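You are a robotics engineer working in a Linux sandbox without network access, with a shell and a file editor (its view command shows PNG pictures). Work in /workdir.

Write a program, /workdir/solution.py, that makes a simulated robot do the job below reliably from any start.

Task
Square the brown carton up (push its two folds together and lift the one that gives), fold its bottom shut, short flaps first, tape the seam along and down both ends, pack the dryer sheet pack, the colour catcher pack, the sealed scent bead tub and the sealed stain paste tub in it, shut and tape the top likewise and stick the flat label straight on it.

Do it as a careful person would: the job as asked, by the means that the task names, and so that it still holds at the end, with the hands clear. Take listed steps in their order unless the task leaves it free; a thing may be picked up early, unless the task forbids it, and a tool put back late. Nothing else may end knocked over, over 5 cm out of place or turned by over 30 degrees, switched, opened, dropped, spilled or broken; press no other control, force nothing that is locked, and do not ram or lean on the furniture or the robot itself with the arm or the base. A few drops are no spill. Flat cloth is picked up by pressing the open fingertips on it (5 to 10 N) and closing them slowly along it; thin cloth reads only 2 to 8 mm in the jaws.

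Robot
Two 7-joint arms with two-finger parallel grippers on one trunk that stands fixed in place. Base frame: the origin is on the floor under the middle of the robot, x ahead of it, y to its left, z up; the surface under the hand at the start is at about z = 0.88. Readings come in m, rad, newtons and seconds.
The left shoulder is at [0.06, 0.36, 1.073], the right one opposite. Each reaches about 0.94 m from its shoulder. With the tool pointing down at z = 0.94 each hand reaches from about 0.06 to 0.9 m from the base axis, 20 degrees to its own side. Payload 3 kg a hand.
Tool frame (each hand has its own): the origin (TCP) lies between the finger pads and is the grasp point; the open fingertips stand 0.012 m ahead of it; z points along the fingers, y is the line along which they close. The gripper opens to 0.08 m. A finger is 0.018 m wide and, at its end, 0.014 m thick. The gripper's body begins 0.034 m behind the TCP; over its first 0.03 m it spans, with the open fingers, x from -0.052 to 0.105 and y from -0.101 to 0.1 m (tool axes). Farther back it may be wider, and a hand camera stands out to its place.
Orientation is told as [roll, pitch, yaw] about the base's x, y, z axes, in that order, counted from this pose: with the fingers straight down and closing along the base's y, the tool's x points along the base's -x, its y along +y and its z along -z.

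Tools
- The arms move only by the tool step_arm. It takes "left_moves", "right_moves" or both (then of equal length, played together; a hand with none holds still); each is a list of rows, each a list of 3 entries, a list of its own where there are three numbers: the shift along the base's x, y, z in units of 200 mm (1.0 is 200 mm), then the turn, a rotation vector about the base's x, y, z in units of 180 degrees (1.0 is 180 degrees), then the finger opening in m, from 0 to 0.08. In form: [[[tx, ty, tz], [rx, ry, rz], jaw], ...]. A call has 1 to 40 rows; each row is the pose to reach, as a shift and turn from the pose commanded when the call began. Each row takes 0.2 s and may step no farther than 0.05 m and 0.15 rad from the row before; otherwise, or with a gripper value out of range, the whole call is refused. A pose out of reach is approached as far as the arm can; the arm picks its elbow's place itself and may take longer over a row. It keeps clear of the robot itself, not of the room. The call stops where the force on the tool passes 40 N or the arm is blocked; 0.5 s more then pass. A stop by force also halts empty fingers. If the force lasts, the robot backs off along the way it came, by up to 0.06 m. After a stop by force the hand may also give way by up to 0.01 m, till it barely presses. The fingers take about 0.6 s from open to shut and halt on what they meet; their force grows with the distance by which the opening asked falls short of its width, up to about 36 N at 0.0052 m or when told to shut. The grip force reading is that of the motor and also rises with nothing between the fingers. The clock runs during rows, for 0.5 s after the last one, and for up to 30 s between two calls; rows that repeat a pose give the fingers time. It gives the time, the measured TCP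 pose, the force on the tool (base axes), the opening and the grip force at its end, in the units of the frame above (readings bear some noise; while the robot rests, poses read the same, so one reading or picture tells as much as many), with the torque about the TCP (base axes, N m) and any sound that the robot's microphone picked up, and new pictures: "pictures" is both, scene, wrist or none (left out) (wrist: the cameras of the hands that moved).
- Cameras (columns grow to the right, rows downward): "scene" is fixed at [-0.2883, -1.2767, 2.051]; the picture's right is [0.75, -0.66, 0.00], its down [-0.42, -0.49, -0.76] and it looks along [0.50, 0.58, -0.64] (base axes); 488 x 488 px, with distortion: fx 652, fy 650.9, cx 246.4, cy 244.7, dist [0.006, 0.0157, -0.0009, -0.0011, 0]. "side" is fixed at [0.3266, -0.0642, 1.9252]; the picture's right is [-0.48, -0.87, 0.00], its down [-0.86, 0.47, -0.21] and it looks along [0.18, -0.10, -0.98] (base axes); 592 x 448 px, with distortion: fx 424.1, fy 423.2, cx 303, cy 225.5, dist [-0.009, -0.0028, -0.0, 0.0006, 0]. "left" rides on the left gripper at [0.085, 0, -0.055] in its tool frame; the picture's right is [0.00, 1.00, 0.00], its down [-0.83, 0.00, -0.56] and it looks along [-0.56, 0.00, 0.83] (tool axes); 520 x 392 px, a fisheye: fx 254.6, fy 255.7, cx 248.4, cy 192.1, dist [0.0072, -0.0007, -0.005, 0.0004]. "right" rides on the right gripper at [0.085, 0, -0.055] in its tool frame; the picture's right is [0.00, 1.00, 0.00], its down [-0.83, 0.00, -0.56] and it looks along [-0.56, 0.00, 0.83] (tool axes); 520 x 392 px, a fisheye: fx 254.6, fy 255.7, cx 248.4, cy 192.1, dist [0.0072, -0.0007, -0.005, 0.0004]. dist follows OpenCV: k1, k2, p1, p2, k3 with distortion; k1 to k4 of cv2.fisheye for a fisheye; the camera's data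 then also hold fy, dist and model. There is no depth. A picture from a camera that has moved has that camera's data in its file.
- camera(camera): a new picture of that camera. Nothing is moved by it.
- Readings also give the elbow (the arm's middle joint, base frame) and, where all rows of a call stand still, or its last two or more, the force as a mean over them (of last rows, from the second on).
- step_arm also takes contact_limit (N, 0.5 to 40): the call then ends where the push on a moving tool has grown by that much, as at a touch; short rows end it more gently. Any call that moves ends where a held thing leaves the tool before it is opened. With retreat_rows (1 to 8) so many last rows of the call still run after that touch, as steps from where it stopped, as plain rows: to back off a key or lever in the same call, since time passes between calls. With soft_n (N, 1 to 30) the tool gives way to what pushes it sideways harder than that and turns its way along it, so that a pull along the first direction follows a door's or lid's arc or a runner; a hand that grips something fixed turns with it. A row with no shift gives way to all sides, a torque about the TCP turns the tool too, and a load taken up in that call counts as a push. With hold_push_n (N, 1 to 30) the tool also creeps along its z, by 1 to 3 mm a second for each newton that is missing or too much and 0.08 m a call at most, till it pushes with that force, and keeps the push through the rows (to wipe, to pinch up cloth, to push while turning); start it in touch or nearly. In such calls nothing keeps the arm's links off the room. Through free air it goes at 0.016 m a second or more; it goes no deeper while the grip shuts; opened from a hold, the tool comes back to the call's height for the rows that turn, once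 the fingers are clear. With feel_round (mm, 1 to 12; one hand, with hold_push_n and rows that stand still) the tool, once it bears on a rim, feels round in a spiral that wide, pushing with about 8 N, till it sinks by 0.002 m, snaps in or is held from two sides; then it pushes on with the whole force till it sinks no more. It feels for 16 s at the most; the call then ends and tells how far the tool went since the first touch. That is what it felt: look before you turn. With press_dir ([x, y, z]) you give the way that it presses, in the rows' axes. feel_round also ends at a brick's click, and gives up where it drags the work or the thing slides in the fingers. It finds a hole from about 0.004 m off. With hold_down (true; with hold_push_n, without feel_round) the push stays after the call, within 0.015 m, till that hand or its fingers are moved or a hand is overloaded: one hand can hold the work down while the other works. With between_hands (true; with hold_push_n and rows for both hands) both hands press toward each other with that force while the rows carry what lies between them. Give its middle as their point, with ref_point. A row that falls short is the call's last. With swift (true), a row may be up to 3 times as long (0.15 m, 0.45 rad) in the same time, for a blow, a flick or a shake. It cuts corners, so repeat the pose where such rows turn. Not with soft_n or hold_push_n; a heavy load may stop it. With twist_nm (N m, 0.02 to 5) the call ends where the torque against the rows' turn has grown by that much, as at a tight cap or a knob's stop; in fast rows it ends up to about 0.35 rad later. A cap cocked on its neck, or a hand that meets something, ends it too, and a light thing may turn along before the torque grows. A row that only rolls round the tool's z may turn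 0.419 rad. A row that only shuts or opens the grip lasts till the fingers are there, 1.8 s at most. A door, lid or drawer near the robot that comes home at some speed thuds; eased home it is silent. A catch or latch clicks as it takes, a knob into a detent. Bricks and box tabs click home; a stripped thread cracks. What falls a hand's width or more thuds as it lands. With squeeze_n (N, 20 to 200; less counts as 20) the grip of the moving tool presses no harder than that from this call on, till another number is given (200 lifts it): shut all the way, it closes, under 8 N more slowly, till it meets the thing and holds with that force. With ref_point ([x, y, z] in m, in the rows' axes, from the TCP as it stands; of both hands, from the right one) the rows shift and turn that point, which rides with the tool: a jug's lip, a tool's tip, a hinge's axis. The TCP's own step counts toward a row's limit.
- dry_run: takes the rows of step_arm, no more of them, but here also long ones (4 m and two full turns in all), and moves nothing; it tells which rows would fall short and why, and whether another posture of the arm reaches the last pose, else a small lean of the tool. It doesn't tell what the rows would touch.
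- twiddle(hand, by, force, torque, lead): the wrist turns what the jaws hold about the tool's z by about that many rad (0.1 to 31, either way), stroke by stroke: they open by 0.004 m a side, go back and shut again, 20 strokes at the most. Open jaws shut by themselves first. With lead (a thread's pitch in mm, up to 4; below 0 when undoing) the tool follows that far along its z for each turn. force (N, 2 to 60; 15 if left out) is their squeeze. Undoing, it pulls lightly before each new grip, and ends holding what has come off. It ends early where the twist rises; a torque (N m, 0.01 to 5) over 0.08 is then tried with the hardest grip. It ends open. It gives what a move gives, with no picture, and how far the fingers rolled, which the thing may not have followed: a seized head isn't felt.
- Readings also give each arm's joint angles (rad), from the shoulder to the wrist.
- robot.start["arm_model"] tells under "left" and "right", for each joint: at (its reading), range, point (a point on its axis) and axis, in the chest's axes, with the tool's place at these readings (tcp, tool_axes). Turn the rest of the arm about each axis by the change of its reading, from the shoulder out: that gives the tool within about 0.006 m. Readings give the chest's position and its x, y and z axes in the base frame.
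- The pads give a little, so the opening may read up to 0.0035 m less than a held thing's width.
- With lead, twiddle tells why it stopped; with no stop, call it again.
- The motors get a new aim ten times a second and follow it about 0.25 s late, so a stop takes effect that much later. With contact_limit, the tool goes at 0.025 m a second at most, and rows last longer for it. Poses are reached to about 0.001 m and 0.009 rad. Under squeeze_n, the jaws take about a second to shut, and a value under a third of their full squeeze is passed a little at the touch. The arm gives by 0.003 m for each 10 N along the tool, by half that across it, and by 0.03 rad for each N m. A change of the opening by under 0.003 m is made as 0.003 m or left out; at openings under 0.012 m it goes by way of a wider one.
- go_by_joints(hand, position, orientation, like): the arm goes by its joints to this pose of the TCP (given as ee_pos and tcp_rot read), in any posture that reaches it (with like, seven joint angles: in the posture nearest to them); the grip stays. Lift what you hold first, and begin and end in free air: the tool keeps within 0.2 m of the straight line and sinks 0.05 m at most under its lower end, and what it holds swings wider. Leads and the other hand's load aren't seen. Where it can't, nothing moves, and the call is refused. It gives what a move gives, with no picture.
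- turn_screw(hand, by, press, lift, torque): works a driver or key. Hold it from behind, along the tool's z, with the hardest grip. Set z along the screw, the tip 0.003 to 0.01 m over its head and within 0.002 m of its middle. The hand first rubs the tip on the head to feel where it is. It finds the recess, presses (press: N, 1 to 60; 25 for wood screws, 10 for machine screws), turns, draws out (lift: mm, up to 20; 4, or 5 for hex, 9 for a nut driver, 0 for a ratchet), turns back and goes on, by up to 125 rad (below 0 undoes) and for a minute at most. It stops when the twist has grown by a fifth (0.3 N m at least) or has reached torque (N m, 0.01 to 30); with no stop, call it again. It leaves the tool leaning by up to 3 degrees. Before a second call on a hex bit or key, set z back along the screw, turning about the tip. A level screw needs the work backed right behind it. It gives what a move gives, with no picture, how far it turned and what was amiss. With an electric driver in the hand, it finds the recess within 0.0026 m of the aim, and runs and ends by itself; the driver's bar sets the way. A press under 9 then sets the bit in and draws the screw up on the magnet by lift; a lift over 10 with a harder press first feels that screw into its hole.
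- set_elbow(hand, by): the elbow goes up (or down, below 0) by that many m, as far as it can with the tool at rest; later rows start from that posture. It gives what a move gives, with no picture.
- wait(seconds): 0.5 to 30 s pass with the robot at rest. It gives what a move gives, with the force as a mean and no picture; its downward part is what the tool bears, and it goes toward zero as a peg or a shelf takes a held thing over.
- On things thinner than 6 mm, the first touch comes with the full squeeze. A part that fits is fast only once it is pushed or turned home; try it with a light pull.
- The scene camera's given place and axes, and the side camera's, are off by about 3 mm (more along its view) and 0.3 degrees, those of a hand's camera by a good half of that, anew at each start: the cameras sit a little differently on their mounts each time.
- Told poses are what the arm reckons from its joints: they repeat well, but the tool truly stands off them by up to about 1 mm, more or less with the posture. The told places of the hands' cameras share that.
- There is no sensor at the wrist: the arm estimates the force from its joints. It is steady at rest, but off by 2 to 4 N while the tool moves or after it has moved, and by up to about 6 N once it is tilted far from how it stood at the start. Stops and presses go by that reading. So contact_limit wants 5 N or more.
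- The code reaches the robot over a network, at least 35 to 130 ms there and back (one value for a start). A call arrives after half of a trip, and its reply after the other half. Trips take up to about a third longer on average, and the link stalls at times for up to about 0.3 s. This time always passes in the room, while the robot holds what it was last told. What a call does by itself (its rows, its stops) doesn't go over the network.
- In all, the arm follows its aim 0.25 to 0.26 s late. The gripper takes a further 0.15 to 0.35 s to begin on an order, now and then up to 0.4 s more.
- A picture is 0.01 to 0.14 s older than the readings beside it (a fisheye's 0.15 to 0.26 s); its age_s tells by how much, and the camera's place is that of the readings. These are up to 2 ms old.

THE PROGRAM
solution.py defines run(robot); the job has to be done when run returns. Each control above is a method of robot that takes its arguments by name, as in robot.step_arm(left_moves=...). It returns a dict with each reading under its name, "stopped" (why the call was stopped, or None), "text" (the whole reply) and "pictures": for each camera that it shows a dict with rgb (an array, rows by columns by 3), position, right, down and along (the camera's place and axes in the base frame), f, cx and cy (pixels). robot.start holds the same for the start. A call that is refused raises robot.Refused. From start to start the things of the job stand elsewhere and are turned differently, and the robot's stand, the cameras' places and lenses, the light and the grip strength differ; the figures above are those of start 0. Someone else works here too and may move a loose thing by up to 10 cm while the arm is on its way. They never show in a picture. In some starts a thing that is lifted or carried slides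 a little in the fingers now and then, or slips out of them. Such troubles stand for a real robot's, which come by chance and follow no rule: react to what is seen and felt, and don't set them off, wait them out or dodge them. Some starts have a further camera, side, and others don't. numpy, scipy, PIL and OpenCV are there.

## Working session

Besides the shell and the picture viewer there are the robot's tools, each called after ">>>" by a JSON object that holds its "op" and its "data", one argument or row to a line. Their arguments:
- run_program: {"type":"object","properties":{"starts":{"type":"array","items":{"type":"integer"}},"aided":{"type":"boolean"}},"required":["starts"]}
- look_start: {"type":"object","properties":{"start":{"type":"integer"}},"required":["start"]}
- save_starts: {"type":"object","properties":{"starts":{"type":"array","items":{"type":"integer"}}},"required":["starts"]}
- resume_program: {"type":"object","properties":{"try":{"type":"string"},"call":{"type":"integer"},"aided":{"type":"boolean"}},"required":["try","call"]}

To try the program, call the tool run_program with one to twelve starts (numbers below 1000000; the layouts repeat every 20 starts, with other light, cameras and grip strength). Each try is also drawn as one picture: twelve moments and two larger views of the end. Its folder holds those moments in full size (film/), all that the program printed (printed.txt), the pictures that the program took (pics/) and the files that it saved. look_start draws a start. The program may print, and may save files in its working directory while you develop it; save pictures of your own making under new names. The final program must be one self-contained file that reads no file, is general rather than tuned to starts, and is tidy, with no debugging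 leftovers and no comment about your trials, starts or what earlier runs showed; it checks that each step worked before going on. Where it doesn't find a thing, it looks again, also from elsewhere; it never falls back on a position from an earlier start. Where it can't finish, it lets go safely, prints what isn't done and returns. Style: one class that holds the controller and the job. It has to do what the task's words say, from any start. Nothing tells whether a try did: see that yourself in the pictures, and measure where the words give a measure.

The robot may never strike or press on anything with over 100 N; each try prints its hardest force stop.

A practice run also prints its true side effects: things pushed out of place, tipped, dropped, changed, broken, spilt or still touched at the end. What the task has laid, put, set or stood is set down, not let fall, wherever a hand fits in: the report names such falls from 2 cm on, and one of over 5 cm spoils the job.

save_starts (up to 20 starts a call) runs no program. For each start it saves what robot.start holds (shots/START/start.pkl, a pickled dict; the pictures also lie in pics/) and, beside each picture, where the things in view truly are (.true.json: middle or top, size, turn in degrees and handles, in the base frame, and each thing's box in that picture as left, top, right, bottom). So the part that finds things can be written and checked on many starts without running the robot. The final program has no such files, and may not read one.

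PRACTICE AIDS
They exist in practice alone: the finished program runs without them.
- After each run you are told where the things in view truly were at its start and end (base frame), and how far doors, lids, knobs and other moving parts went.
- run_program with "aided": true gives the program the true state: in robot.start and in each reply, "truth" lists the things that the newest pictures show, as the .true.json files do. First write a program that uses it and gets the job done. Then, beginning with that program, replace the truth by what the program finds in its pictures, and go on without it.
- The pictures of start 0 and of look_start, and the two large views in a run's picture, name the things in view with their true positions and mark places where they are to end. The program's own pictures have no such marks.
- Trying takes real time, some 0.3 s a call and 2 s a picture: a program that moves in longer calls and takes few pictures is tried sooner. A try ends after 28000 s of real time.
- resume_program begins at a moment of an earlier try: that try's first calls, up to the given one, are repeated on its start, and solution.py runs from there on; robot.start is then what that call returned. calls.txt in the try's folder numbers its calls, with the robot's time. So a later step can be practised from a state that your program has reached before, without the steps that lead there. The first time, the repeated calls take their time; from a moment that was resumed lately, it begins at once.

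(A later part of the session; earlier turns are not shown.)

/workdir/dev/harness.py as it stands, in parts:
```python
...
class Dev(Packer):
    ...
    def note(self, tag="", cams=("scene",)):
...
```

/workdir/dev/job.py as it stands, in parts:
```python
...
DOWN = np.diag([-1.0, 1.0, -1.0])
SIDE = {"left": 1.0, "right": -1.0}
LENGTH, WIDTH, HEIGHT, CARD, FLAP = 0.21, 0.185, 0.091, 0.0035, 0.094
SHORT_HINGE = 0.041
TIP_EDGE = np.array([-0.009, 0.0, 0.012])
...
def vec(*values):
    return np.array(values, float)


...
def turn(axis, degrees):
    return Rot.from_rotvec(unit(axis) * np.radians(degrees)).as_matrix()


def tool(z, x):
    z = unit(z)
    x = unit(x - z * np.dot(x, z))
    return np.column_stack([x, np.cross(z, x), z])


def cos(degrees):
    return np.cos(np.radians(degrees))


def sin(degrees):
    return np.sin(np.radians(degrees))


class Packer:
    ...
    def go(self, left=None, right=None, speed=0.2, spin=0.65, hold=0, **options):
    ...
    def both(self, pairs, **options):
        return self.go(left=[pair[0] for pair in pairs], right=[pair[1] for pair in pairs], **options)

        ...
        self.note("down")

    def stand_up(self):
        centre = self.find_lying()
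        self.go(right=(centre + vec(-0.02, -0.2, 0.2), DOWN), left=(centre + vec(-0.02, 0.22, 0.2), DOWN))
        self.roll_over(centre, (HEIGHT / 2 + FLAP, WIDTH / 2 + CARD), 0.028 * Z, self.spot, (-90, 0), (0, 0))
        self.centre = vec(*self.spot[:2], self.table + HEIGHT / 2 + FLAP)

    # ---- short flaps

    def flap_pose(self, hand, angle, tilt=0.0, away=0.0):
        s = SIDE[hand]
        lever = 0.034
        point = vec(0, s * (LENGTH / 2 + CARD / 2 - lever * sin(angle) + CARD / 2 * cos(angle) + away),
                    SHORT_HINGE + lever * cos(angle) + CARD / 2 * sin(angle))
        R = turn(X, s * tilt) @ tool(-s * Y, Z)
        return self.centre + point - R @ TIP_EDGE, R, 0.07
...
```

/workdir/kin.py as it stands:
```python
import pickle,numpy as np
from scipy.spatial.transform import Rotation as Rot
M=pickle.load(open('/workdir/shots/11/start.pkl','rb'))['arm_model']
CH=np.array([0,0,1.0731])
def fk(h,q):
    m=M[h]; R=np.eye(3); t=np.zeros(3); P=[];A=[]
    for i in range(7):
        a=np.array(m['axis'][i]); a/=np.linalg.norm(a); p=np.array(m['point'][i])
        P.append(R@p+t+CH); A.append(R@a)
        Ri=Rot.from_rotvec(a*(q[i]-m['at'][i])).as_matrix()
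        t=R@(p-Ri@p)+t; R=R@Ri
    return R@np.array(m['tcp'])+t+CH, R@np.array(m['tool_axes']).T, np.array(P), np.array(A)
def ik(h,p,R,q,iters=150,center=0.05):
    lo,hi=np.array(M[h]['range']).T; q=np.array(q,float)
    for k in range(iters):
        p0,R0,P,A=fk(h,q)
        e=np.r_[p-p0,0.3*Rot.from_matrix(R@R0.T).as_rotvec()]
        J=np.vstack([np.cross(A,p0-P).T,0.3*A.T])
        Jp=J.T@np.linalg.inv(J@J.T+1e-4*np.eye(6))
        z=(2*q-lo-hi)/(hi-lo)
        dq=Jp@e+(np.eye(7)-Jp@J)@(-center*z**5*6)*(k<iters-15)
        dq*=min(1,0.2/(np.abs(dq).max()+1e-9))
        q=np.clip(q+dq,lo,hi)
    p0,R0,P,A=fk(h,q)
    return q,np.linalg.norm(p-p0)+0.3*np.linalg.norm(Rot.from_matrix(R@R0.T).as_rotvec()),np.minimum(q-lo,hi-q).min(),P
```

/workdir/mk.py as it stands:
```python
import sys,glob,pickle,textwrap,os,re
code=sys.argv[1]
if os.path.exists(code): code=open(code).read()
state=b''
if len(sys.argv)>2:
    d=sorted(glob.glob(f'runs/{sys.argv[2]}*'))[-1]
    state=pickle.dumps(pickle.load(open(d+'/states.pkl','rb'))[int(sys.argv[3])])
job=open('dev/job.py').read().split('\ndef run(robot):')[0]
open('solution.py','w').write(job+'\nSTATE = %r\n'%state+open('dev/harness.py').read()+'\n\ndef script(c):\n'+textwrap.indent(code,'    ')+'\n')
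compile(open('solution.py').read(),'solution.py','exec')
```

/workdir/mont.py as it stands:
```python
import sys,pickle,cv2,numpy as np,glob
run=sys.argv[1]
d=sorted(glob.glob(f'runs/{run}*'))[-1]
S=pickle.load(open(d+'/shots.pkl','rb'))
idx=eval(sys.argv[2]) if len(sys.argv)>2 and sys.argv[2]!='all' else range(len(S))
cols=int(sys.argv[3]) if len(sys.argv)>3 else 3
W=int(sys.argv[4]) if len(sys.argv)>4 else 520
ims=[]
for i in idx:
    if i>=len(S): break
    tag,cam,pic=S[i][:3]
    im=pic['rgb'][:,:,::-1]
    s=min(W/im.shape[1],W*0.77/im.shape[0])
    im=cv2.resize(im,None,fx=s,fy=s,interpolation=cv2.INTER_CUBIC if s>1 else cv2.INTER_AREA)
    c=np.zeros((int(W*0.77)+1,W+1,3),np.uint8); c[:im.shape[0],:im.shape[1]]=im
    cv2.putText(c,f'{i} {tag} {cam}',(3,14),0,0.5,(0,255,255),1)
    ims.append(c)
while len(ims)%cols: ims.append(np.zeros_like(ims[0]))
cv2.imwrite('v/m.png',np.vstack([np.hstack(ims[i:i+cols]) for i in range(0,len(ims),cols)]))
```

>>> {"op": "resume_program", "data": {
  "try": "027_start11",
  "call": 56,
  "aided": true
}}

```text
start 11: the program ran to its end; ended at 144 s after 15 calls; force stops 1, the hardest at 45 N; side effects: welcome back bottom is still touched; welcome front bottom is still touched; picture: runs/029_start11/film.png
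truly, at the start (base frame, m): brown carton middle [0.553, -0.233, 0.882], turned -89.0 degrees; dryer sheet pack middle [0.52, 0.075, 0.917], turned -90.0 degrees; brown carton inside top [0.513, -0.234, 0.976], turned -89.0 degrees; colour catcher pack middle [0.52, -0.035, 0.915], turned -90.0 degrees; sealed scent bead tub middle [0.44, 0.075, 0.916], turned -90.0 degrees; sealed stain paste tub middle [0.44, -0.035, 0.912], turned -90.0 degrees; flat label middle [0.64, 0.02, 0.967], turned -90.0 degrees; label feeder middle [0.666, 0.02, 0.929], turned -90.0 degrees; supplies work board middle [0.565, 0.02, 0.886], turned -90.0 degrees; brown carton back bottom flap middle [0.464, -0.42, 0.892], turned to 0.0 degrees (shut 90.0, open 0.0); brown carton back wall middle [0.557, -0.418, 0.892], turned to 178.0 degrees (shut 90.0, open 0.0); brown carton right bottom flap middle [0.469, -0.433, 0.885], turned to -0.0 degrees (shut 90.0, open 0.0); brown carton right wall middle [0.557, -0.431, 0.885], turned to 2.0 degrees (shut 90.0, open 0.0); brown carton back top flap middle [0.65, -0.416, 0.892], turned to 0.0 degrees (shut 90.0, open 0.0); brown carton right top flap middle [0.646, -0.429, 0.885], turned to -0.0 degrees (shut 90.0, open 0.0); brown carton front bottom flap middle [0.46, -0.235, 0.882], turned to 0.0 degrees (shut 90.0, open 0.0)
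truly, at the end (base frame, m): brown carton middle [0.404, -0.313, 1.019], turned -98.0 degrees; dryer sheet pack middle [0.52, 0.075, 0.917], turned -90.0 degrees; brown carton inside top [0.498, -0.325, 1.059], turned -98.0 degrees; colour catcher pack middle [0.52, -0.035, 0.915], turned -90.0 degrees; sealed scent bead tub middle [0.44, 0.075, 0.916], turned -90.0 degrees; sealed stain paste tub middle [0.44, -0.035, 0.912], turned -90.0 degrees; flat label middle [0.64, 0.02, 0.967], turned -90.0 degrees; brown carton front bottom flap middle [0.408, -0.313, 1.111], turned to 4.2 degrees (shut 90.0, open 0.0); brown carton back bottom flap middle [0.588, -0.337, 1.112], turned to 4.2 degrees (shut 90.0, open 0.0); brown carton left bottom flap middle [0.507, -0.259, 1.085], turned to 59.6 degrees (shut 90.0, open 0.0); brown carton right bottom flap middle [0.489, -0.391, 1.084], turned to 60.3 degrees (shut 90.0, open 0.0); brown carton back wall middle [0.591, -0.337, 1.019], turned to 90.1 degrees (shut 90.0, open 0.0); brown carton left wall middle [0.512, -0.219, 1.019], turned to 89.9 degrees (shut 90.0, open 0.0); brown carton right wall middle [0.484, -0.431, 1.019], turned to 89.9 degrees (shut 90.0, open 0.0); brown carton front top flap middle [0.404, -0.313, 0.926], turned to 0.0 degrees (shut 90.0, open 0.0); brown carton back top flap middle [0.591, -0.337, 0.927], turned to 0.2 degrees (shut 90.0, open 0.0)
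truly, parts that move: brown carton back bottom flap turns from 90 (shut) to 0 (open) degrees: 0 at the start, 0 to 4.3 on the way, 4.2 at the end; brown carton back wall turns from 90 (shut) to 0 (open) degrees: 178 at the start, 89.9 to 178 on the way, 90.1 at the end; brown carton right bottom flap turns from 90 (shut) to 0 (open) degrees: -0 at the start, -0 to 60.3 on the way, 60.3 at the end; brown carton right wall turns from 90 (shut) to 0 (open) degrees: 2 at the start, 2 to 90.1 on the way, 89.9 at the end; brown carton back top flap turns from 90 (shut) to 0 (open) degrees: 0 at the start, 0 to 0.5 on the way, 0.2 at the end; brown carton right top flap turns from 90 (shut) to 0 (open) degrees: -0 at the start, -0 to -0 on the way, -0 at the end; brown carton front bottom flap turns from 90 (shut) to 0 (open) degrees: 0 at the start, 0 to 4.3 on the way, 4.2 at the end; brown carton left bottom flap turns from 90 (shut) to 0 (open) degrees: 59.5 at the start, 59.4 to 59.6 on the way, 59.6 at the end
[59] above [0.402, -0.32, 1.019] -88.0 90 a=88.0 lB=60 rB=60 F [ 0. -1.  0.] [-1.  1. -2.] err [0 0 1] [1 1 1]
[61] long 4 [0.406, -0.317, 1.019] -92.0 90 a=90.1 bB=4 fB=4 lB=59 rB=60 F [-4.  0.  4.] [ 2. -2.  2.] err [0 0 1] [1 0 1]
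[63] long 8 [0.406, -0.316, 1.019] -93.0 90 a=89.9 bB=4 fB=4 lB=60 rB=60 F [-11.   4.   4.] [ 9. -6.  4.] err [-3  1  2] [ 2 -2  3]
[65] long 12 [0.406, -0.315, 1.019] -95.0 90 a=89.9 bB=4 fB=4 lB=60 rB=60 F [-19.   9.   6.] [ 17. -10.   5.] err [-6  1  3] [ 5 -5  4]
[67] long 16 [0.405, -0.314, 1.019] -96.0 90 a=89.9 bB=4 fB=4 lB=60 rB=60 F [-29.  15.   8.] [ 26. -17.   4.] err [-9  2  4] [ 7 -9  5]
   [68] stopped in row 1 (left hand): the force on the tool passed its limit at 45 N (the readings are from after the stop); the commanded pose is now the measured one
[69] long 20 [0.404, -0.313, 1.019] -98.0 90 a=89.9 bB=4 fB=4 lB=60 rB=60 F [-8.  2.  1.] [ 6. -5. -1.] err [0 0 0] [0 0 0]
[69]  t=144.2
     l p=[ 0.3909 -0.2674  1.1575] F=[-7.5, 1.5, 1.1] T=[-0.04, 0.0, 0.03] w=0.0191 q=[ 2.17  0.69 -1.47  1.74  1.36  1.06  1.91]
     r p=[ 0.6057 -0.3832  1.1589] F=[5.5, -5.2, -0.7] T=[0.1, -0.13, -0.21] w=0.0194 q=[ 0.02  0.02 -0.29  1.88  0.67  1.47  1.14]
```

```bash
cd /workdir
python3 - <<'E'
s=open('dev/job.py').read()
i=s.index('    # ---- short flaps')
s=s[:i]+'''    # ---- folding

    def short_pose(self, hand, angle, away=0.0, jaw=0.08, up=0.0):
        s = SIDE[hand]
        lever = 0.032
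        point = vec(-0.034, s * (LENGTH / 2 + CARD / 2 - lever * sin(angle) + CARD / 2 * cos(angle) + away),
                    SHORT_HINGE + lever * cos(angle) + CARD / 2 * sin(angle) + up)
        R = turn(Y, 35) @ turn(X, s * 18 * angle / 92) @ tool(-s * Y, Z)
        return self.centre + point - R @ (TIP_EDGE - s * (jaw / 2 + 0.014) * Y), R, jaw

    def far_pose(self, angle, up=0.0):
        lever = 0.072
        point = vec(WIDTH / 2 + CARD / 2 - lever * sin(angle) + CARD / 2 * cos(angle), -0.02,
                    HEIGHT / 2 + lever * cos(angle) + CARD / 2 * sin(angle) + up)
        R = turn(Y, 25) @ DOWN
        return self.centre + point - R @ vec(0.009, 0, 0.012) + 0.018 * max(0.0, sin(angle - 65)) * Z, R, 0.08

    def near_pose(self, angle, up=0.0, out=0.0):
        lever, jaw = 0.076, 0.035
        point = vec(-(WIDTH / 2 + CARD / 2 - lever * sin(angle) + CARD / 2 * cos(angle)), LENGTH / 2 - 0.02 + out,
                    HEIGHT / 2 + lever * cos(angle) + CARD / 2 * sin(angle) + up)
        R = turn(X, 25) @ tool(-Y, Z)
        return self.centre + point - R @ TIP_EDGE + jaw / 2 * X, R, jaw

    def fold_flaps(self, first=0):
        self.both([[self.short_pose(h, 0, 0.03) for h in SIDE]])
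        for angles in ((0, 15, 30), (45, 60), (70, 80, 90, 95)):
            self.both([[self.short_pose(h, a) for h in SIDE] for a in angles], speed=0.03)
            self.note("short %d" % angles[-1])
        for jaws in ((0.076, 0.072, 0.068, 0.064, 0.06), (0.056, 0.052, 0.048, 0.044), (0.04, 0.036, 0.032, 0.028)):
            self.both([[self.short_pose(h, 95, jaw=jaw) for h in SIDE] for jaw in jaws])
            self.note("pinch %.3f" % jaws[-1], ("scene", "right"))
        self.go(right=[self.short_pose("right", 95, jaw=0.04, up=0.005), self.short_pose("right", 95, 0.06, 0.04, 0.005)], speed=0.05)
        self.note("right out")
        self.go(right=[(self.aim["right"][0] + vec(0, -0.01, 0.15),), self.far_pose(-10, 0.06), self.far_pose(-10)])
        self.note("behind")
        for angles in ((0, 10, 20, 30), (40, 50, 60), (70, 80, 92)):
            self.go(right=[self.far_pose(a) for a in angles], speed=0.05)
            self.note("far %d" % angles[-1])
        self.go(left=[self.short_pose("left", 95, jaw=0.06, up=0.005), self.short_pose("left", 95, 0.06, 0.06, 0.005)], speed=0.05)
        self.note("left out")
        self.go(left=[self.near_pose(10, out=0.05), self.near_pose(10)])
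        for angles in ((20, 30, 40), (50, 60, 70), (80, 90, 94)):
            self.go(left=[self.near_pose(a) for a in angles], speed=0.05)
            self.note("near %d" % angles[-1])
        self.go(right=self.far_pose(90, 0.08))
        self.note("held")
'''
open('dev/job.py','w').write(s)
E
grep -n "short\|down" runs/027*/printed.txt; python3 mk.py "c.fold_flaps(); c.state(); c.snap('left'); c.snap('right')" 027 56
```

```text
18:[43] down [0.402, -0.319, 1.019] -88.0 90 a=87.9  F [-1. -1. -0.] [-1. -0.  1.] err [0 0 0] [1 0 0]
19:[46] short 30 [0.403, -0.32, 1.019] -88.0 90 a=88.0 lB=24 rB=22 F [-1.  8.  4.] [ -1. -11.   4.] err [1 4 1] [ 1 -4  1]
20:[48] short 60 [0.402, -0.32, 1.019] -88.0 90 a=88.0 lB=54 rB=55 F [-2.  5.  7.] [ 1. -5.  6.] err [1 2 3] [ 1 -2  2]
21:[50] short 90 [0.402, -0.32, 1.019] -88.0 90 a=88.0 lB=85 rB=86 F [-1. -1.  6.] [-1. -1.  5.] err [0 0 3] [1 0 2]
22:[52] short 104 [0.402, -0.32, 1.019] -88.0 90 a=88.0 lB=98 rB=100 F [-2. -4.  8.] [0. 1. 5.] err [0 0 3] [1 0 2]
```

```bash
cd /workdir && python3 mk.py "c.centre=vec(0.497,-0.321,1.0195); c.fold_flaps(); c.state(); c.snap('left'); c.snap('right')" 027 43
```

```text
(no output)
```

>>> {"op": "resume_program", "data": {
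  "try": "027_start11",
  "call": 43,
  "aided": true
}}

```text
start 11: the program ran to its end; ended at 132 s after 39 calls; force stops 0; side effects: welcome back bottom is still touched; welcome front bottom is still touched; picture: runs/030_start11/film.png
truly, at the start (base frame, m): brown carton middle [0.553, -0.233, 0.882], turned -89.0 degrees; dryer sheet pack middle [0.52, 0.075, 0.917], turned -90.0 degrees; brown carton inside top [0.513, -0.234, 0.976], turned -89.0 degrees; colour catcher pack middle [0.52, -0.035, 0.915], turned -90.0 degrees; sealed scent bead tub middle [0.44, 0.075, 0.916], turned -90.0 degrees; sealed stain paste tub middle [0.44, -0.035, 0.912], turned -90.0 degrees; flat label middle [0.64, 0.02, 0.967], turned -90.0 degrees; label feeder middle [0.666, 0.02, 0.929], turned -90.0 degrees; supplies work board middle [0.565, 0.02, 0.886], turned -90.0 degrees; brown carton back bottom flap middle [0.464, -0.42, 0.892], turned to 0.0 degrees (shut 90.0, open 0.0); brown carton back wall middle [0.557, -0.418, 0.892], turned to 178.0 degrees (shut 90.0, open 0.0); brown carton right bottom flap middle [0.469, -0.433, 0.885], turned to -0.0 degrees (shut 90.0, open 0.0); brown carton right wall middle [0.557, -0.431, 0.885], turned to 2.0 degrees (shut 90.0, open 0.0); brown carton back top flap middle [0.65, -0.416, 0.892], turned to 0.0 degrees (shut 90.0, open 0.0); brown carton right top flap middle [0.646, -0.429, 0.885], turned to -0.0 degrees (shut 90.0, open 0.0); brown carton front bottom flap middle [0.46, -0.235, 0.882], turned to 0.0 degrees (shut 90.0, open 0.0)
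truly, at the end (base frame, m): brown carton middle [0.411, -0.32, 1.019], turned -93.0 degrees; dryer sheet pack middle [0.52, 0.075, 0.917], turned -90.0 degrees; brown carton inside top [0.505, -0.326, 1.059], turned -93.0 degrees; colour catcher pack middle [0.52, -0.035, 0.915], turned -90.0 degrees; sealed scent bead tub middle [0.44, 0.075, 0.916], turned -90.0 degrees; sealed stain paste tub middle [0.44, -0.035, 0.912], turned -90.0 degrees; flat label middle [0.64, 0.02, 0.967], turned -90.0 degrees; brown carton left bottom flap middle [0.51, -0.263, 1.061], turned to 89.8 degrees (shut 90.0, open 0.0); brown carton left wall middle [0.511, -0.216, 1.019], turned to 91.9 degrees (shut 90.0, open 0.0); brown carton back bottom flap middle [0.552, -0.322, 1.065], turned to 90.1 degrees (shut 90.0, open 0.0); brown carton front bottom flap middle [0.457, -0.323, 1.065], turned to 90.1 degrees (shut 90.0, open 0.0); brown carton right bottom flap middle [0.5, -0.382, 1.061], turned to 89.8 degrees (shut 90.0, open 0.0); brown carton left top flap middle [0.511, -0.216, 0.93], turned to -0.0 degrees (shut 90.0, open 0.0); brown carton back wall middle [0.599, -0.325, 1.019], turned to 88.1 degrees (shut 90.0, open 0.0); brown carton right wall middle [0.499, -0.429, 1.019], turned to 91.9 degrees (shut 90.0, open 0.0); brown carton front top flap middle [0.41, -0.32, 0.926], turned to -0.8 degrees (shut 90.0, open 0.0)
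truly, parts that move: brown carton back bottom flap turns from 90 (shut) to 0 (open) degrees: 0 at the start, -0.2 to 90.2 on the way, 90.1 at the end; brown carton back wall turns from 90 (shut) to 0 (open) degrees: 178 at the start, 47.8 to 178 on the way, 88.1 at the end; brown carton right bottom flap turns from 90 (shut) to 0 (open) degrees: -0 at the start, -0 to 90 on the way, 89.8 at the end; brown carton right wall turns from 90 (shut) to 0 (open) degrees: 2 at the start, 2 to 132.2 on the way, 91.9 at the end; brown carton back top flap turns from 90 (shut) to 0 (open) degrees: 0 at the start, 0 to 1.8 on the way, 1.5 at the end; brown carton right top flap turns from 90 (shut) to 0 (open) degrees: -0 at the start, -0 to -0 on the way, -0 at the end; brown carton front bottom flap turns from 90 (shut) to 0 (open) degrees: 0 at the start, 0 to 90.2 on the way, 90.1 at the end; brown carton left wall turns from 90 (shut) to 0 (open) degrees: 2 at the start, 2 to 132.2 on the way, 91.9 at the end
[46] short 30 [0.404, -0.321, 1.019] -88.0 90 a=87.6 lB=18 rB=17 F [-3.  8.  3.] [  1. -10.   4.] err [2 3 2] [ 2 -5  2]
[48] short 60 [0.403, -0.321, 1.019] -88.0 90 a=87.6 lB=48 rB=49 F [-3.  6.  8.] [ 1. -6.  8.] err [1 2 4] [ 2 -3  3]
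[50] short 95 [0.403, -0.321, 1.019] -89.0 90 a=87.9 lB=77 rB=85 F [-1.  0. 14.] [-2. -2.  7.] err [0 0 7] [ 1 -1  3]
[53] pinch 0.060 [0.404, -0.321, 1.019] -89.0 90 a=89.0 fB=12 lB=84 rB=88 F [-2. -2. 11.] [-2. -1.  6.] err [ 0 -1  5] [1 0 3]
[56] pinch 0.044 [0.406, -0.322, 1.019] -89.0 90 a=90.2 fB=26 lB=84 rB=86 F [-0. -1. 10.] [-2. -1.  9.] err [0 0 5] [1 0 4]
[59] pinch 0.028 [0.415, -0.322, 1.019] -90.0 90 a=91.2 fB=35 ft=-6 lB=85 rB=88 F [-2. -2. 10.] [-3. -0. 10.] err [ 0 -1  5] [1 0 4]
[61] right out [0.415, -0.322, 1.019] -89.0 90 a=90.4 fB=34 ft=-6 lB=85 rB=87 F [-4. -2. 10.] [-1.  0.  1.] err [-1 -1  5] [1 0 0]
[63] behind [0.415, -0.322, 1.019] -89.0 90 a=90.3 fB=34 ft=-6 lB=86 rB=87 F [-4. -1. 10.] [-0.  2. -2.] err [-1 -1  5] [1 0 0]
[65] far 30 [0.411, -0.322, 1.019] -90.0 90 a=90.0 bB=34 fB=34 ft=-3 lB=86 rB=86 F [-8. -0.  9.] [ 4. -1.  0.] err [-4 -2  4] [ 2 -1  1]
[67] far 60 [0.409, -0.322, 1.019] -91.0 90 a=90.8 bB=61 fB=35 ft=-3 lB=89 rB=88 F [-7. -3.  9.] [ 3. -0.  1.] err [-3 -2  4] [2 0 1]
[69] far 92 [0.409, -0.322, 1.019] -91.0 90 a=91.1 bB=90 bt=2 fB=35 lB=90 rB=90 F [-6. -4.  8.] [0. 0. 3.] err [-3 -2  4] [2 0 2]
[71] left out [0.411, -0.32, 1.019] -93.0 90 a=91.9 bB=90 bt=2 fB=17 lB=90 rB=90 F [-0. -4.  2.] [-2.  1.  3.] err [0 0 0] [1 0 2]
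[74] near 40 [0.411, -0.32, 1.019] -93.0 90 a=91.9 bB=90 bt=2 fB=31 lB=90 rB=90 F [-5. -2.  4.] [-0. -1.  3.] err [0 0 1] [1 0 2]
[76] near 70 [0.411, -0.32, 1.019] -93.0 90 a=91.9 bB=90 bt=2 fB=64 lB=90 rB=90 F [-2. -2.  7.] [-1. -1.  4.] err [ 1 -1  2] [1 0 2]
[78] near 94 [0.411, -0.32, 1.019] -93.0 90 a=91.9 bB=90 bt=2 fB=90 lB=90 rB=90 F [-1. -1. 10.] [-1. -1.  2.] err [2 0 5] [1 0 2]
[80] held [0.411, -0.32, 1.019] -93.0 90 a=91.9 bB=90 fB=90 lB=90 rB=90 F [-1. -1. 10.] [-2. -0. -0.] err [2 0 5] [1 0 0]
[80]  t=131.5
     l p=[ 0.498  -0.2288  1.0794] F=[-1.3, -1.3, 10.0] T=[-0.35, 0.24, 0.39] w=0.0348 q=[0.4  0.39 0.54 1.82 1.49 0.49 1.15]
     r p=[ 0.5333 -0.3414  1.1619] F=[-1.8, -0.2, -0.5] T=[0.02, -0.11, -0.04] w=0.0801 q=[ 0.19  0.02 -0.16  1.77  0.02  1.79  0.03]
```

```bash
cd /workdir && python3 mont.py 030 "[2,4,6,8,12,13,-3,-2,-1]" 3 520
```

```text
(no output)
```

View /workdir/v/m.png

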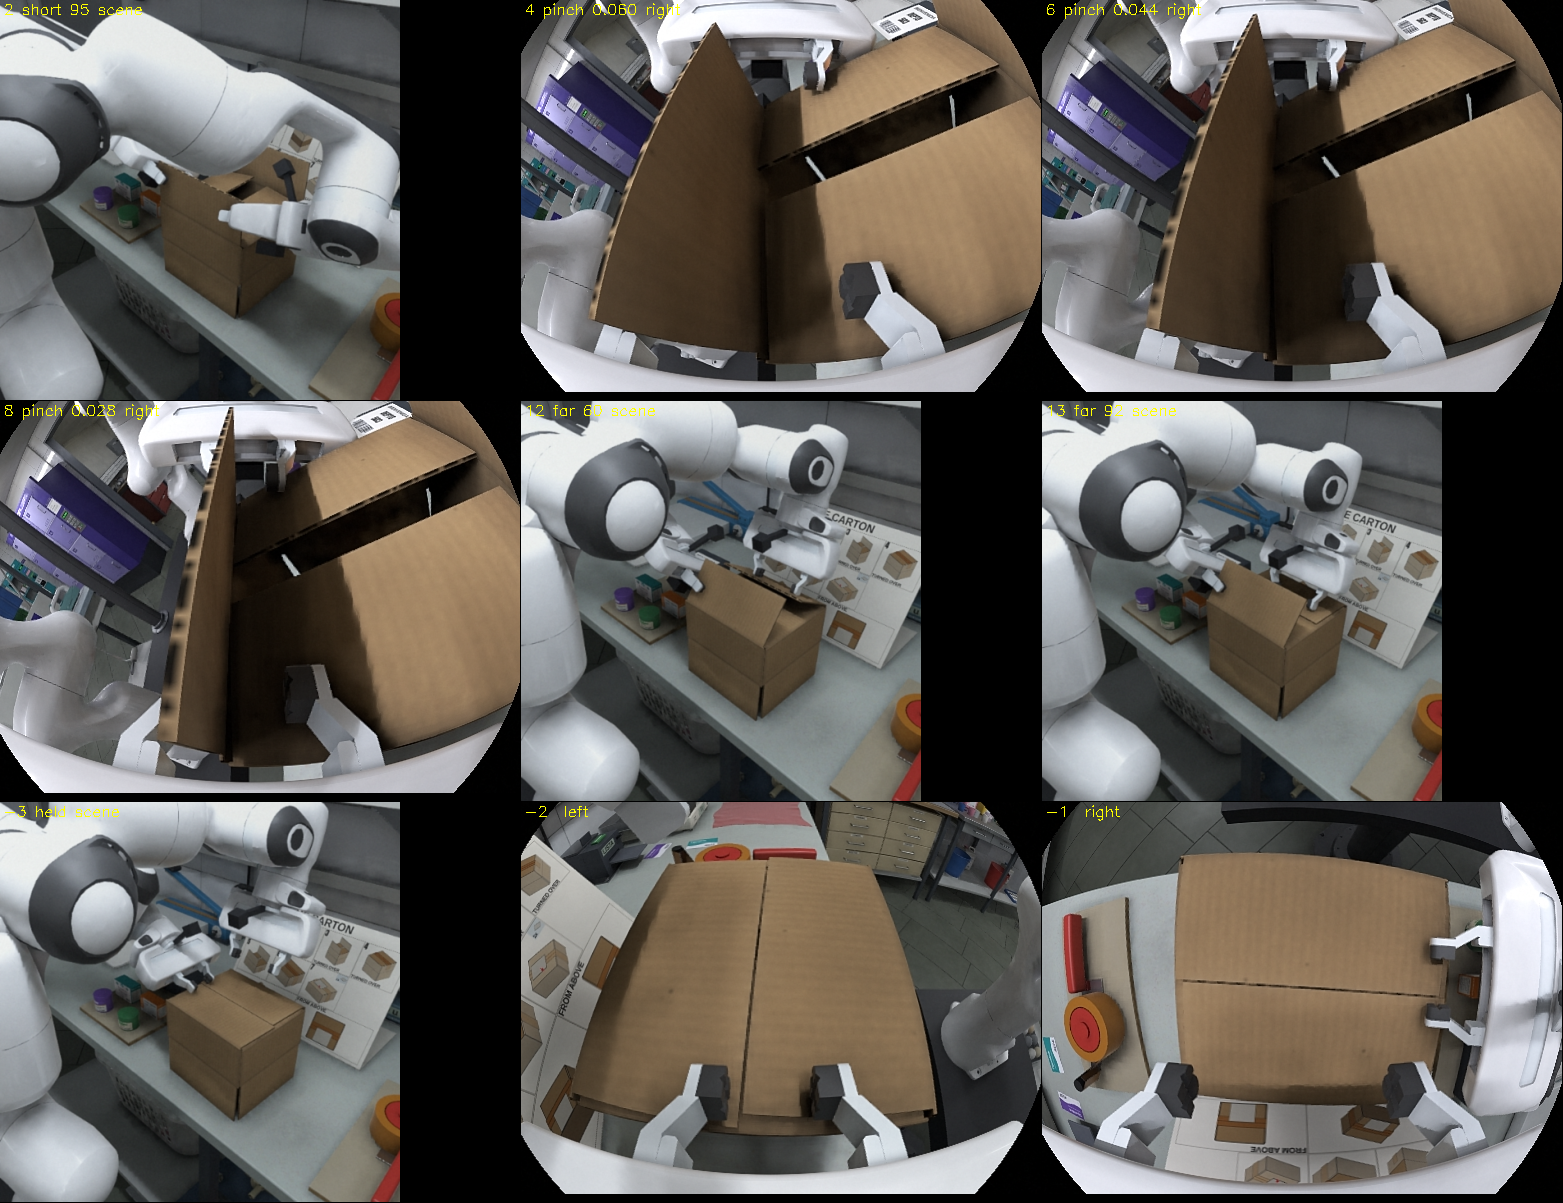

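```bash
cd /workdir; ls v/ dev/; cat /tmp/k.py; grep -l "0.192" dev/*.py; python3 - <<'E'
import json,glob
for f in glob.glob('/workdir/shots/11/pics/*right*.true.json'):
    for t in json.load(open(f)) if isinstance(json.load(open(f)),list) else json.load(open(f)).get('things',[]):
        if 'tape' in t['name']: print(t)
E
```

```text
dev/:
base.py
e1.py
e10.py
e2.py
e3.py
e4.py
e5.py
e6.py
e7.py
e8.py
e9.py
harness.py
job.py

v/:
all_left.png
all_right.png
all_scene.png
all_side.png
m.png
m1.png
m2.png
s0_left.png
s0_right.png
s0_scene.png
s0_side.png
import sys; sys.path.insert(0,'dev'); sys.path.insert(0,'.')
from kin import *
from job import *
np.set_printoptions(precision=2,suppress=True,linewidth=160)
grip=vec(-0.192,0.034,0)
for yaw,gt in ((0,0),(0,25),(25,0),(45,0)):
 print('yaw',yaw,'griptilt',gt)
 for dx,dy in ((-0.1,0.05),(-0.1,0.15),(-0.05,0),(0,0.2),(0.067,0.154)):
  out=[]
  for top in (1.068,0.978):
    q=[0.3,0.3,-0.8,2.3,1.6,1.0,0.7]
    for y,z,psi in ((-0.125,-0.06,-45),(-0.125,0,-20),(0,0.014,0),(0.11,0.014,20),(0.125,-0.06,70)):
        Gm=turn(Z,yaw)@turn(X,-psi)@np.column_stack([-Z,-Y,-X])
        p=vec(0.58+dx,-0.32+dy,top+z)+turn(Z,yaw)@(y*Y)+Gm@grip
        q,e,m,P=ik('right',p,Gm@turn(Y,-gt)@DOWN,q,iters=80)
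        out.append("%.2f"%m if e<0.002 else "E%.2f"%e)
        if y in(0,0.125) and top<1: out.append(str(q))
    out.append('|')
  print(dx,dy,*out)
dev/e4.py
dev/e5.py
```

```bash
cd /workdir && cat dev/e5.py; grep -l "0.192" runs/*/solution.py; ls shots/11/pics; python3 -c "
import json
d=json.load(open('shots/11/pics/'+[f for f in __import__('os').listdir('shots/11/pics') if 'scene' in f and 'true' in f][0]))
print(d if isinstance(d,dict) and len(str(d))<300 else [t['name'] for t in (d if isinstance(d,list) else list(d.values())[0])])"
```

```text
def run(robot):
    c = Base(robot)
    try:
        grip = vec(-0.192, 0.034, 0)
        def pose(p, phi):
            Gm = turn(Y, -phi) @ np.column_stack([-Z, X, -Y])
            return (p + Gm @ grip, Gm @ DOWN)
        def st(t): print(t, c.measured("right")[0], c.now["right_wrist_force"], c.now["right_torque"], c.now["right_gripper_width"])
        c.go(left=[(vec(0.55, -0.2, 1.0),), (vec(0.5, 0.05, 1.1), tool(-Z, Y), 0.08)], right=pose(vec(0.55, -0.25, 1.08), 20))
        for eye in (vec(0.0, 0.12, 0.0), vec(0.08, 0.09, -0.03), vec(-0.08, 0.09, -0.03)):
            p = vec(0.55, -0.25, 1.08)
            c.go(left=c.camera_pose(p + eye, p, Z))
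            c.look("left", "nose")
        c.go(left=c.camera_pose(vec(0.5, 0.0, 1.05), vec(0.53, -0.25, 0.87), Z))
        for y, phi, z, x0, x1 in ((-0.222, 10, 0.902, 0.545, 0.47), (-0.33, 0, 0.905, 0.48, 0.56), (-0.40, -42, 0.902, 0.56, 0.48)):
            c.go(right=[pose(vec(x0, y, 0.95), phi), pose(vec(x0, y, 0.915), phi)])
            c.go(right=pose(vec(x0, y, z), phi), speed=0.02, hold=5); st("press")
            for k in range(1, 3):
                c.go(right=pose(vec(x0 + (x1 - x0) * k / 2, y, z), phi), speed=0.03); st("pull")
            c.go(right=pose(vec(x1, y, 0.92), phi), speed=0.03); st("up")
            c.look("left", str(phi))
    finally:
        c.save()
runs/011_start11/solution.py
runs/012_start11/solution.py
runs/013_start11/solution.py
runs/014_start11/solution.py
000_left.json
000_left.png
000_left.true.json
000_right.json
000_right.png
000_right.true.json
000_scene.json
000_scene.png
000_scene.true.json
000_side.json
000_side.png
000_side.true.jsonTraceback (most recent call last):
  File "<string>", line 4, in <module>
    print(d if isinstance(d,dict) and len(str(d))<300 else [t['name'] for t in (d if isinstance(d,list) else list(d.values())[0])])
                                                                                ^^^^^^^^^^^^^^^^^^^^^^^^^^^^^^^^^^^^^^^^^^^^^^^^
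TypeError: 'float' object is not iterable
```

```bash
cd /workdir && python3 - <<'E'
import pickle
for r in ('011','012','013','014'):
    import glob
    S=pickle.load(open(glob.glob(f'runs/{r}*')[0]+'/shots.pkl','rb'))
    print(r,[(i,s[0],s[1]) for i,s in enumerate(S)])
S=pickle.load(open('runs/030_start11/shots.pkl','rb'))
for k,v in S[-1][3].items():
    if 'carton' not in k: print(v)
print(list(S[-3][3]))
E
python3 mont.py 014 all 3 520
```

```text
011 [(0, '', 'right'), (1, 'grip', 'right'), (2, 'lifted', 'right'), (3, 'over', 'right'), (4, 'over', 'left'), (5, '', 'scene'), (6, 'touch', 'left'), (7, 'pull', 'left'), (8, 'pull', 'left'), (9, 'pull', 'left'), (10, '', 'scene'), (11, '', 'right')]
012 [(0, 'laid', 'left'), (1, 'up', 'left'), (2, '-10', 'left'), (3, '-35', 'left'), (4, 'up', 'left'), (5, 'up', 'left'), (6, 'up', 'left')]
013 [(0, 'nose', 'left'), (1, 'nose', 'left'), (2, 'nose', 'left'), (3, '20', 'scene'), (4, '20', 'scene'), (5, '-25', 'scene'), (6, '-25', 'scene'), (7, '55', 'scene'), (8, '55', 'scene')]
014 [(0, 'nose', 'left'), (1, 'nose', 'left'), (2, 'nose', 'left'), (3, '10', 'left'), (4, '0', 'left'), (5, '-42', 'left')]
{'name': 'dryer sheet pack', 'centre': [0.52, 0.075, 0.917], 'size': [0.075, 0.036, 0.05], 'yaw': -90.0, 'tilt': 0, 'foot_top_z': [0.892, 0.942]}
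{'name': 'colour catcher pack', 'centre': [0.52, -0.035, 0.915], 'size': [0.07, 0.032, 0.046], 'yaw': -90.0, 'tilt': 0, 'foot_top_z': [0.892, 0.938]}
{'name': 'sealed scent bead tub', 'centre': [0.44, 0.075, 0.916], 'size': [0.049, 0.049, 0.048], 'yaw': -90.0, 'tilt': 0, 'foot_top_z': [0.892, 0.94]}
{'name': 'sealed stain paste tub', 'centre': [0.44, -0.035, 0.912], 'size': [0.053, 0.053, 0.04], 'yaw': -90.0, 'tilt': 0, 'foot_top_z': [0.892, 0.932]}
{'name': 'flat label', 'centre': [0.64, 0.02, 0.967], 'size': [0.091, 0.114, 0.0], 'yaw': -90.0, 'tilt': 0, 'foot_top_z': [0.966, 0.968]}
['brown carton', 'dryer sheet pack', 'brown carton inside', 'colour catcher pack', 'sealed scent bead tub', 'sealed stain paste tub', 'flat label', 'brown carton left bottom flap', 'brown carton left wall', 'brown carton back bottom flap', 'brown carton front bottom flap', 'brown carton right bottom flap', 'brown carton left top flap', 'brown carton back wall', 'brown carton right wall', 'brown carton front top flap']
```

View /workdir/v/m.png

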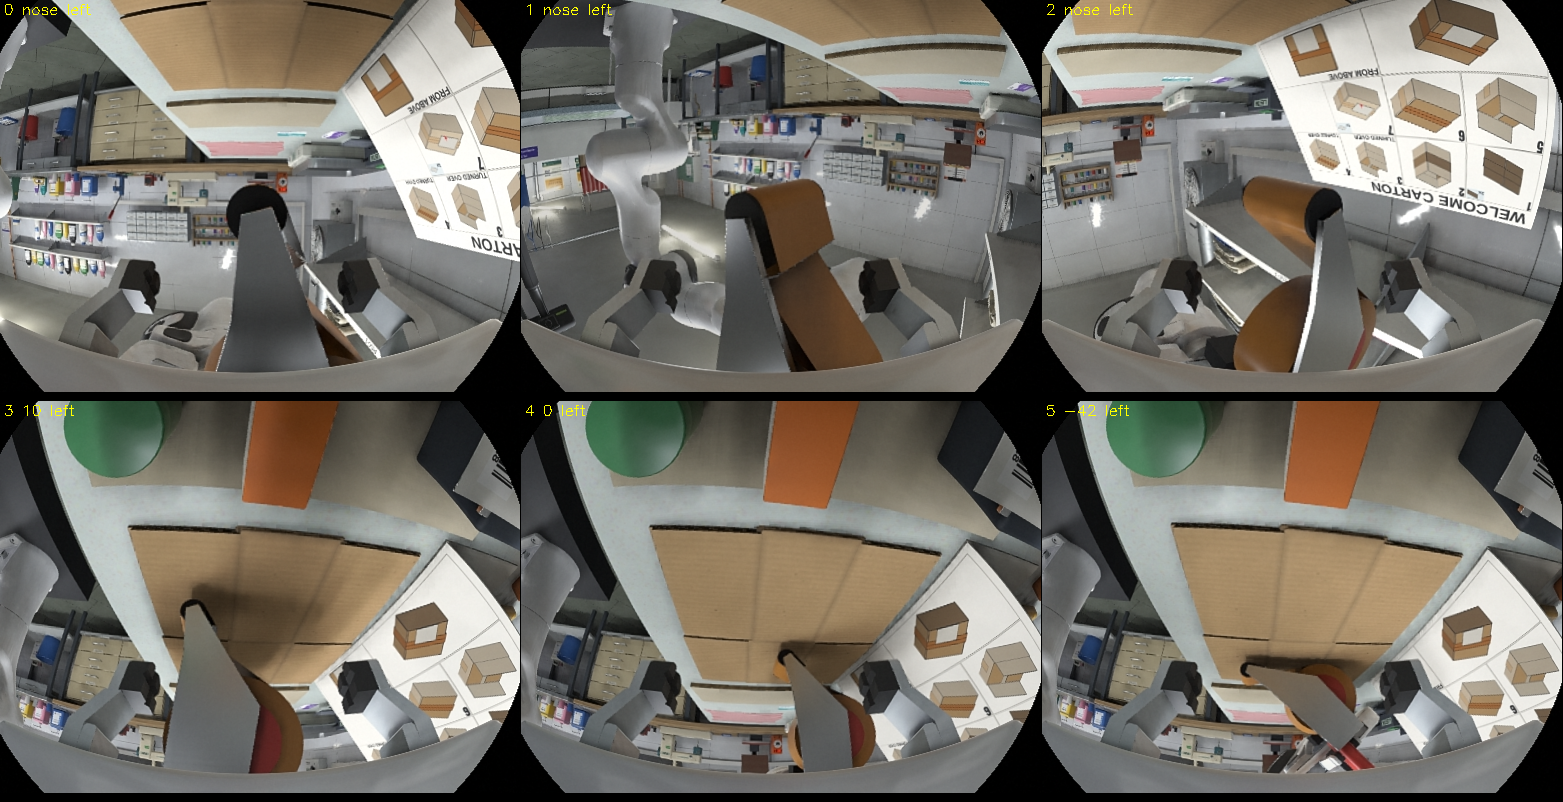

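```bash
cd /workdir && sed -n 1,25p dev/e4.py; cat > /tmp/k.py <<'E'
import sys; sys.path.insert(0,'dev'); sys.path.insert(0,'.')
from kin import *
from job import *
np.set_printoptions(precision=2,suppress=True,linewidth=200)
grip=vec(-0.205,0.034,0)
for yaw,gt in ((0,35),(20,35),(0,45)):
 print('yaw',yaw,'griptilt',gt)
 for x,dy in ((0.53,0.05),(0.53,0.15),(0.58,0),(0.6,0.2),(0.505,0)):
  out=[]
  for top in (1.068,0.978):
    q=[0,-0.8,0,2.6,0,0.3,0.0]
    for y,z,psi in ((-0.125,-0.06,0),(-0.125,0,0),(0,0.014,0),(0.11,0.014,20),(0.125,-0.06,50)):
        Gm=turn(Z,yaw)@turn(X,-psi)@np.column_stack([-Z,-Y,-X])
        p=vec(x,-0.32+dy,top+z)+turn(Z,yaw)@(y*Y)+Gm@grip
        q,e,m,P=ik('right',p,Gm@turn(Y,-gt)@DOWN,q,iters=80)
        out.append("%.2f"%m if e<0.002 else "E%.2f"%e)
        if y in(0,0.125) and top<1: out.append(str(q))
    out.append('|')
  print(x,dy,*out)
E
python3 /tmp/k.py
```

```text
def run(robot):
    c = Base(robot)
    try:
        c.go(right=(vec(0.5, -0.66, 1.1), DOWN), left=(vec(0.55, -0.2, 1.0), turn(X, -15) @ tool(-Z, Y), 0.06))
        c.look("right")
        g = c.truth["red tape gun"]; print(g)
        G = turn(Z, g["yaw"])
        hp = np.array(g["handles"][0]) + G @ vec(0.042, 0, 0)
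        c.go(right=[(hp + 0.06 * Z, G @ DOWN, 0.05)], left=(vec(0.55, -0.2, 0.912),))
        c.go(left=(vec(0.55, -0.2, 0.895),), contact_limit=8)
        c.go(left=(None,), hold=5, hold_push_n=15, hold_down=True)
        c.go(right=(hp,), speed=0.08, hold=2)
        c.state("before")
        c.go(right=(None, None, 0.0), hold=3)
        c.look("right", "grip")
        c.go(right=(hp + 0.1 * Z,), speed=0.08, hold=3)
        c.state("lifted"); c.look("right", "lifted"); print(c.truth.get("red tape gun"))
        grip = vec(-0.192, 0.034, 0)
        def pose(p, phi):
            Gm = turn(Y, -phi) @ np.column_stack([-Z, X, -Y])
            return (p + Gm @ grip, Gm @ DOWN)
        y = -0.36
        c.go(right=[(hp + 0.25 * Z,), pose(vec(0.62, y, 0.96), 20)])
        c.state("over"); c.look("right", "over"); print(c.truth.get("red tape gun")); c.look("left", "over"); c.look("scene")
yaw 0 griptilt 35
0.53 0.05 0.45 0.55 0.57 0.81 0.95 | 0.40 0.41 0.43 [ 0.79 -0.77 -0.66  2.61 -1.36  0.48 -2.03] 0.66 0.89 [ 0.93  0.11 -0.02  2.15 -1.36  1.21 -1.92] |
0.53 0.15 0.43 0.54 0.64 1.02 1.27 | 0.40 0.40 0.50 [ 0.82 -0.59 -0.45  2.54 -1.31  0.51 -1.83] 0.87 1.20 [ 1.01  0.33  0.03  1.84 -1.29  1.33 -1.98] |
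0.58 0 0.61 0.71 0.69 0.84 0.93 | 0.57 0.59 0.56 [ 0.9  -0.69 -0.88  2.48 -1.4   0.41 -2.12] 0.70 0.87 [ 0.98  0.1  -0.22  2.17 -1.44  1.08 -1.94] |
0.6 0.2 0.63 0.72 0.86 1.30 1.23 | 0.60 0.60 0.73 [ 0.67 -0.28 -0.31  2.31 -1.19  0.38 -1.83] 1.15 1.15 [ 0.99  0.58 -0.01  1.48 -1.27  1.31 -2.11] |
0.505 0 0.41 0.52 0.50 0.67 0.77 | 0.34 0.37 0.34 [ 0.7  -0.92 -0.7   2.69 -1.33  0.48 -2.2 ] 0.52 0.70 [ 0.83 -0.04  0.06  2.33 -1.39  1.18 -1.89] |
yaw 20 griptilt 35
0.53 0.05 0.38 0.29 0.06 E0.05 E0.10 | 0.55 0.45 0.21 [-0.79 -0.84  0.77  2.56  1.51  0.74  1.87] E0.05 E0.13 [-0.56 -1.73  1.54  2.54  1.39  0.62  2.08] |
0.53 0.15 0.23 0.12 E0.04 E0.12 E0.14 | 0.55 0.31 0.00 [-0.72 -0.89  0.94  2.51  1.53  0.62  2.07] E0.12 E0.17 [-0.67 -1.73  1.46  2.29  1.28  0.73  2.08] |
0.58 0 0.38 0.32 0.16 E0.01 E0.04 | 0.63 0.45 0.33 [-0.93 -0.63  0.8   2.42  1.49  0.72  1.75] 0.05 E0.05 [-0.72 -1.63  1.57  2.53  1.53  0.43  2.08] |
0.6 0.2 0.16 0.04 E0.06 E0.14 E0.16 | 0.51 0.24 E0.01 [-0.97 -0.77  1.2   2.26  1.55  0.55  2.08] E0.13 E0.18 [-0.94 -1.73  1.4   2.02  1.29  0.74  2.08] |
0.505 0 0.44 0.36 0.15 E0.03 E0.09 | 0.51 0.51 0.29 [-0.86 -0.91  0.67  2.63  1.49  0.88  1.79] E0.02 E0.12 [-0.43 -1.73  1.57  2.71  1.42  0.59  2.08] |
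yaw 0 griptilt 45
0.53 0.05 0.52 0.64 0.67 0.92 1.08 | 0.39 0.47 0.49 [ 0.95 -0.82 -0.72  2.55 -1.14  0.71 -2.23] 0.74 0.99 [ 1.06  0.16 -0.14  2.04 -1.16  1.29 -2.03] |
0.53 0.15 0.50 0.63 0.74 1.13 1.41 | 0.38 0.46 0.56 [ 1.04 -0.64 -0.59  2.48 -1.09  0.71 -2.04] 0.96 1.33 [ 1.11  0.4  -0.09  1.71 -1.08  1.4  -2.09] |
0.58 0 0.68 0.75 0.78 0.95 1.05 | 0.57 0.64 0.61 [ 1.04 -0.77 -0.91  2.43 -1.17  0.66 -2.34] 0.78 0.97 [ 1.09  0.15 -0.33  2.07 -1.22  1.15 -2.07] |
0.6 0.2 0.69 0.81 0.95 1.38 1.09 | 0.58 0.65 0.78 [ 1.11 -0.33 -0.66  2.25 -0.96  0.58 -2.08] 1.24 1.06 [ 1.12  0.67 -0.2   1.31 -1.    1.39 -2.25] |
0.505 0 0.49 0.62 0.60 0.78 0.89 | 0.36 0.44 0.41 [ 0.84 -0.96 -0.72  2.62 -1.11  0.73 -2.36] 0.60 0.80 [ 0.98  0.01 -0.09  2.23 -1.2   1.27 -2.  ] |
```

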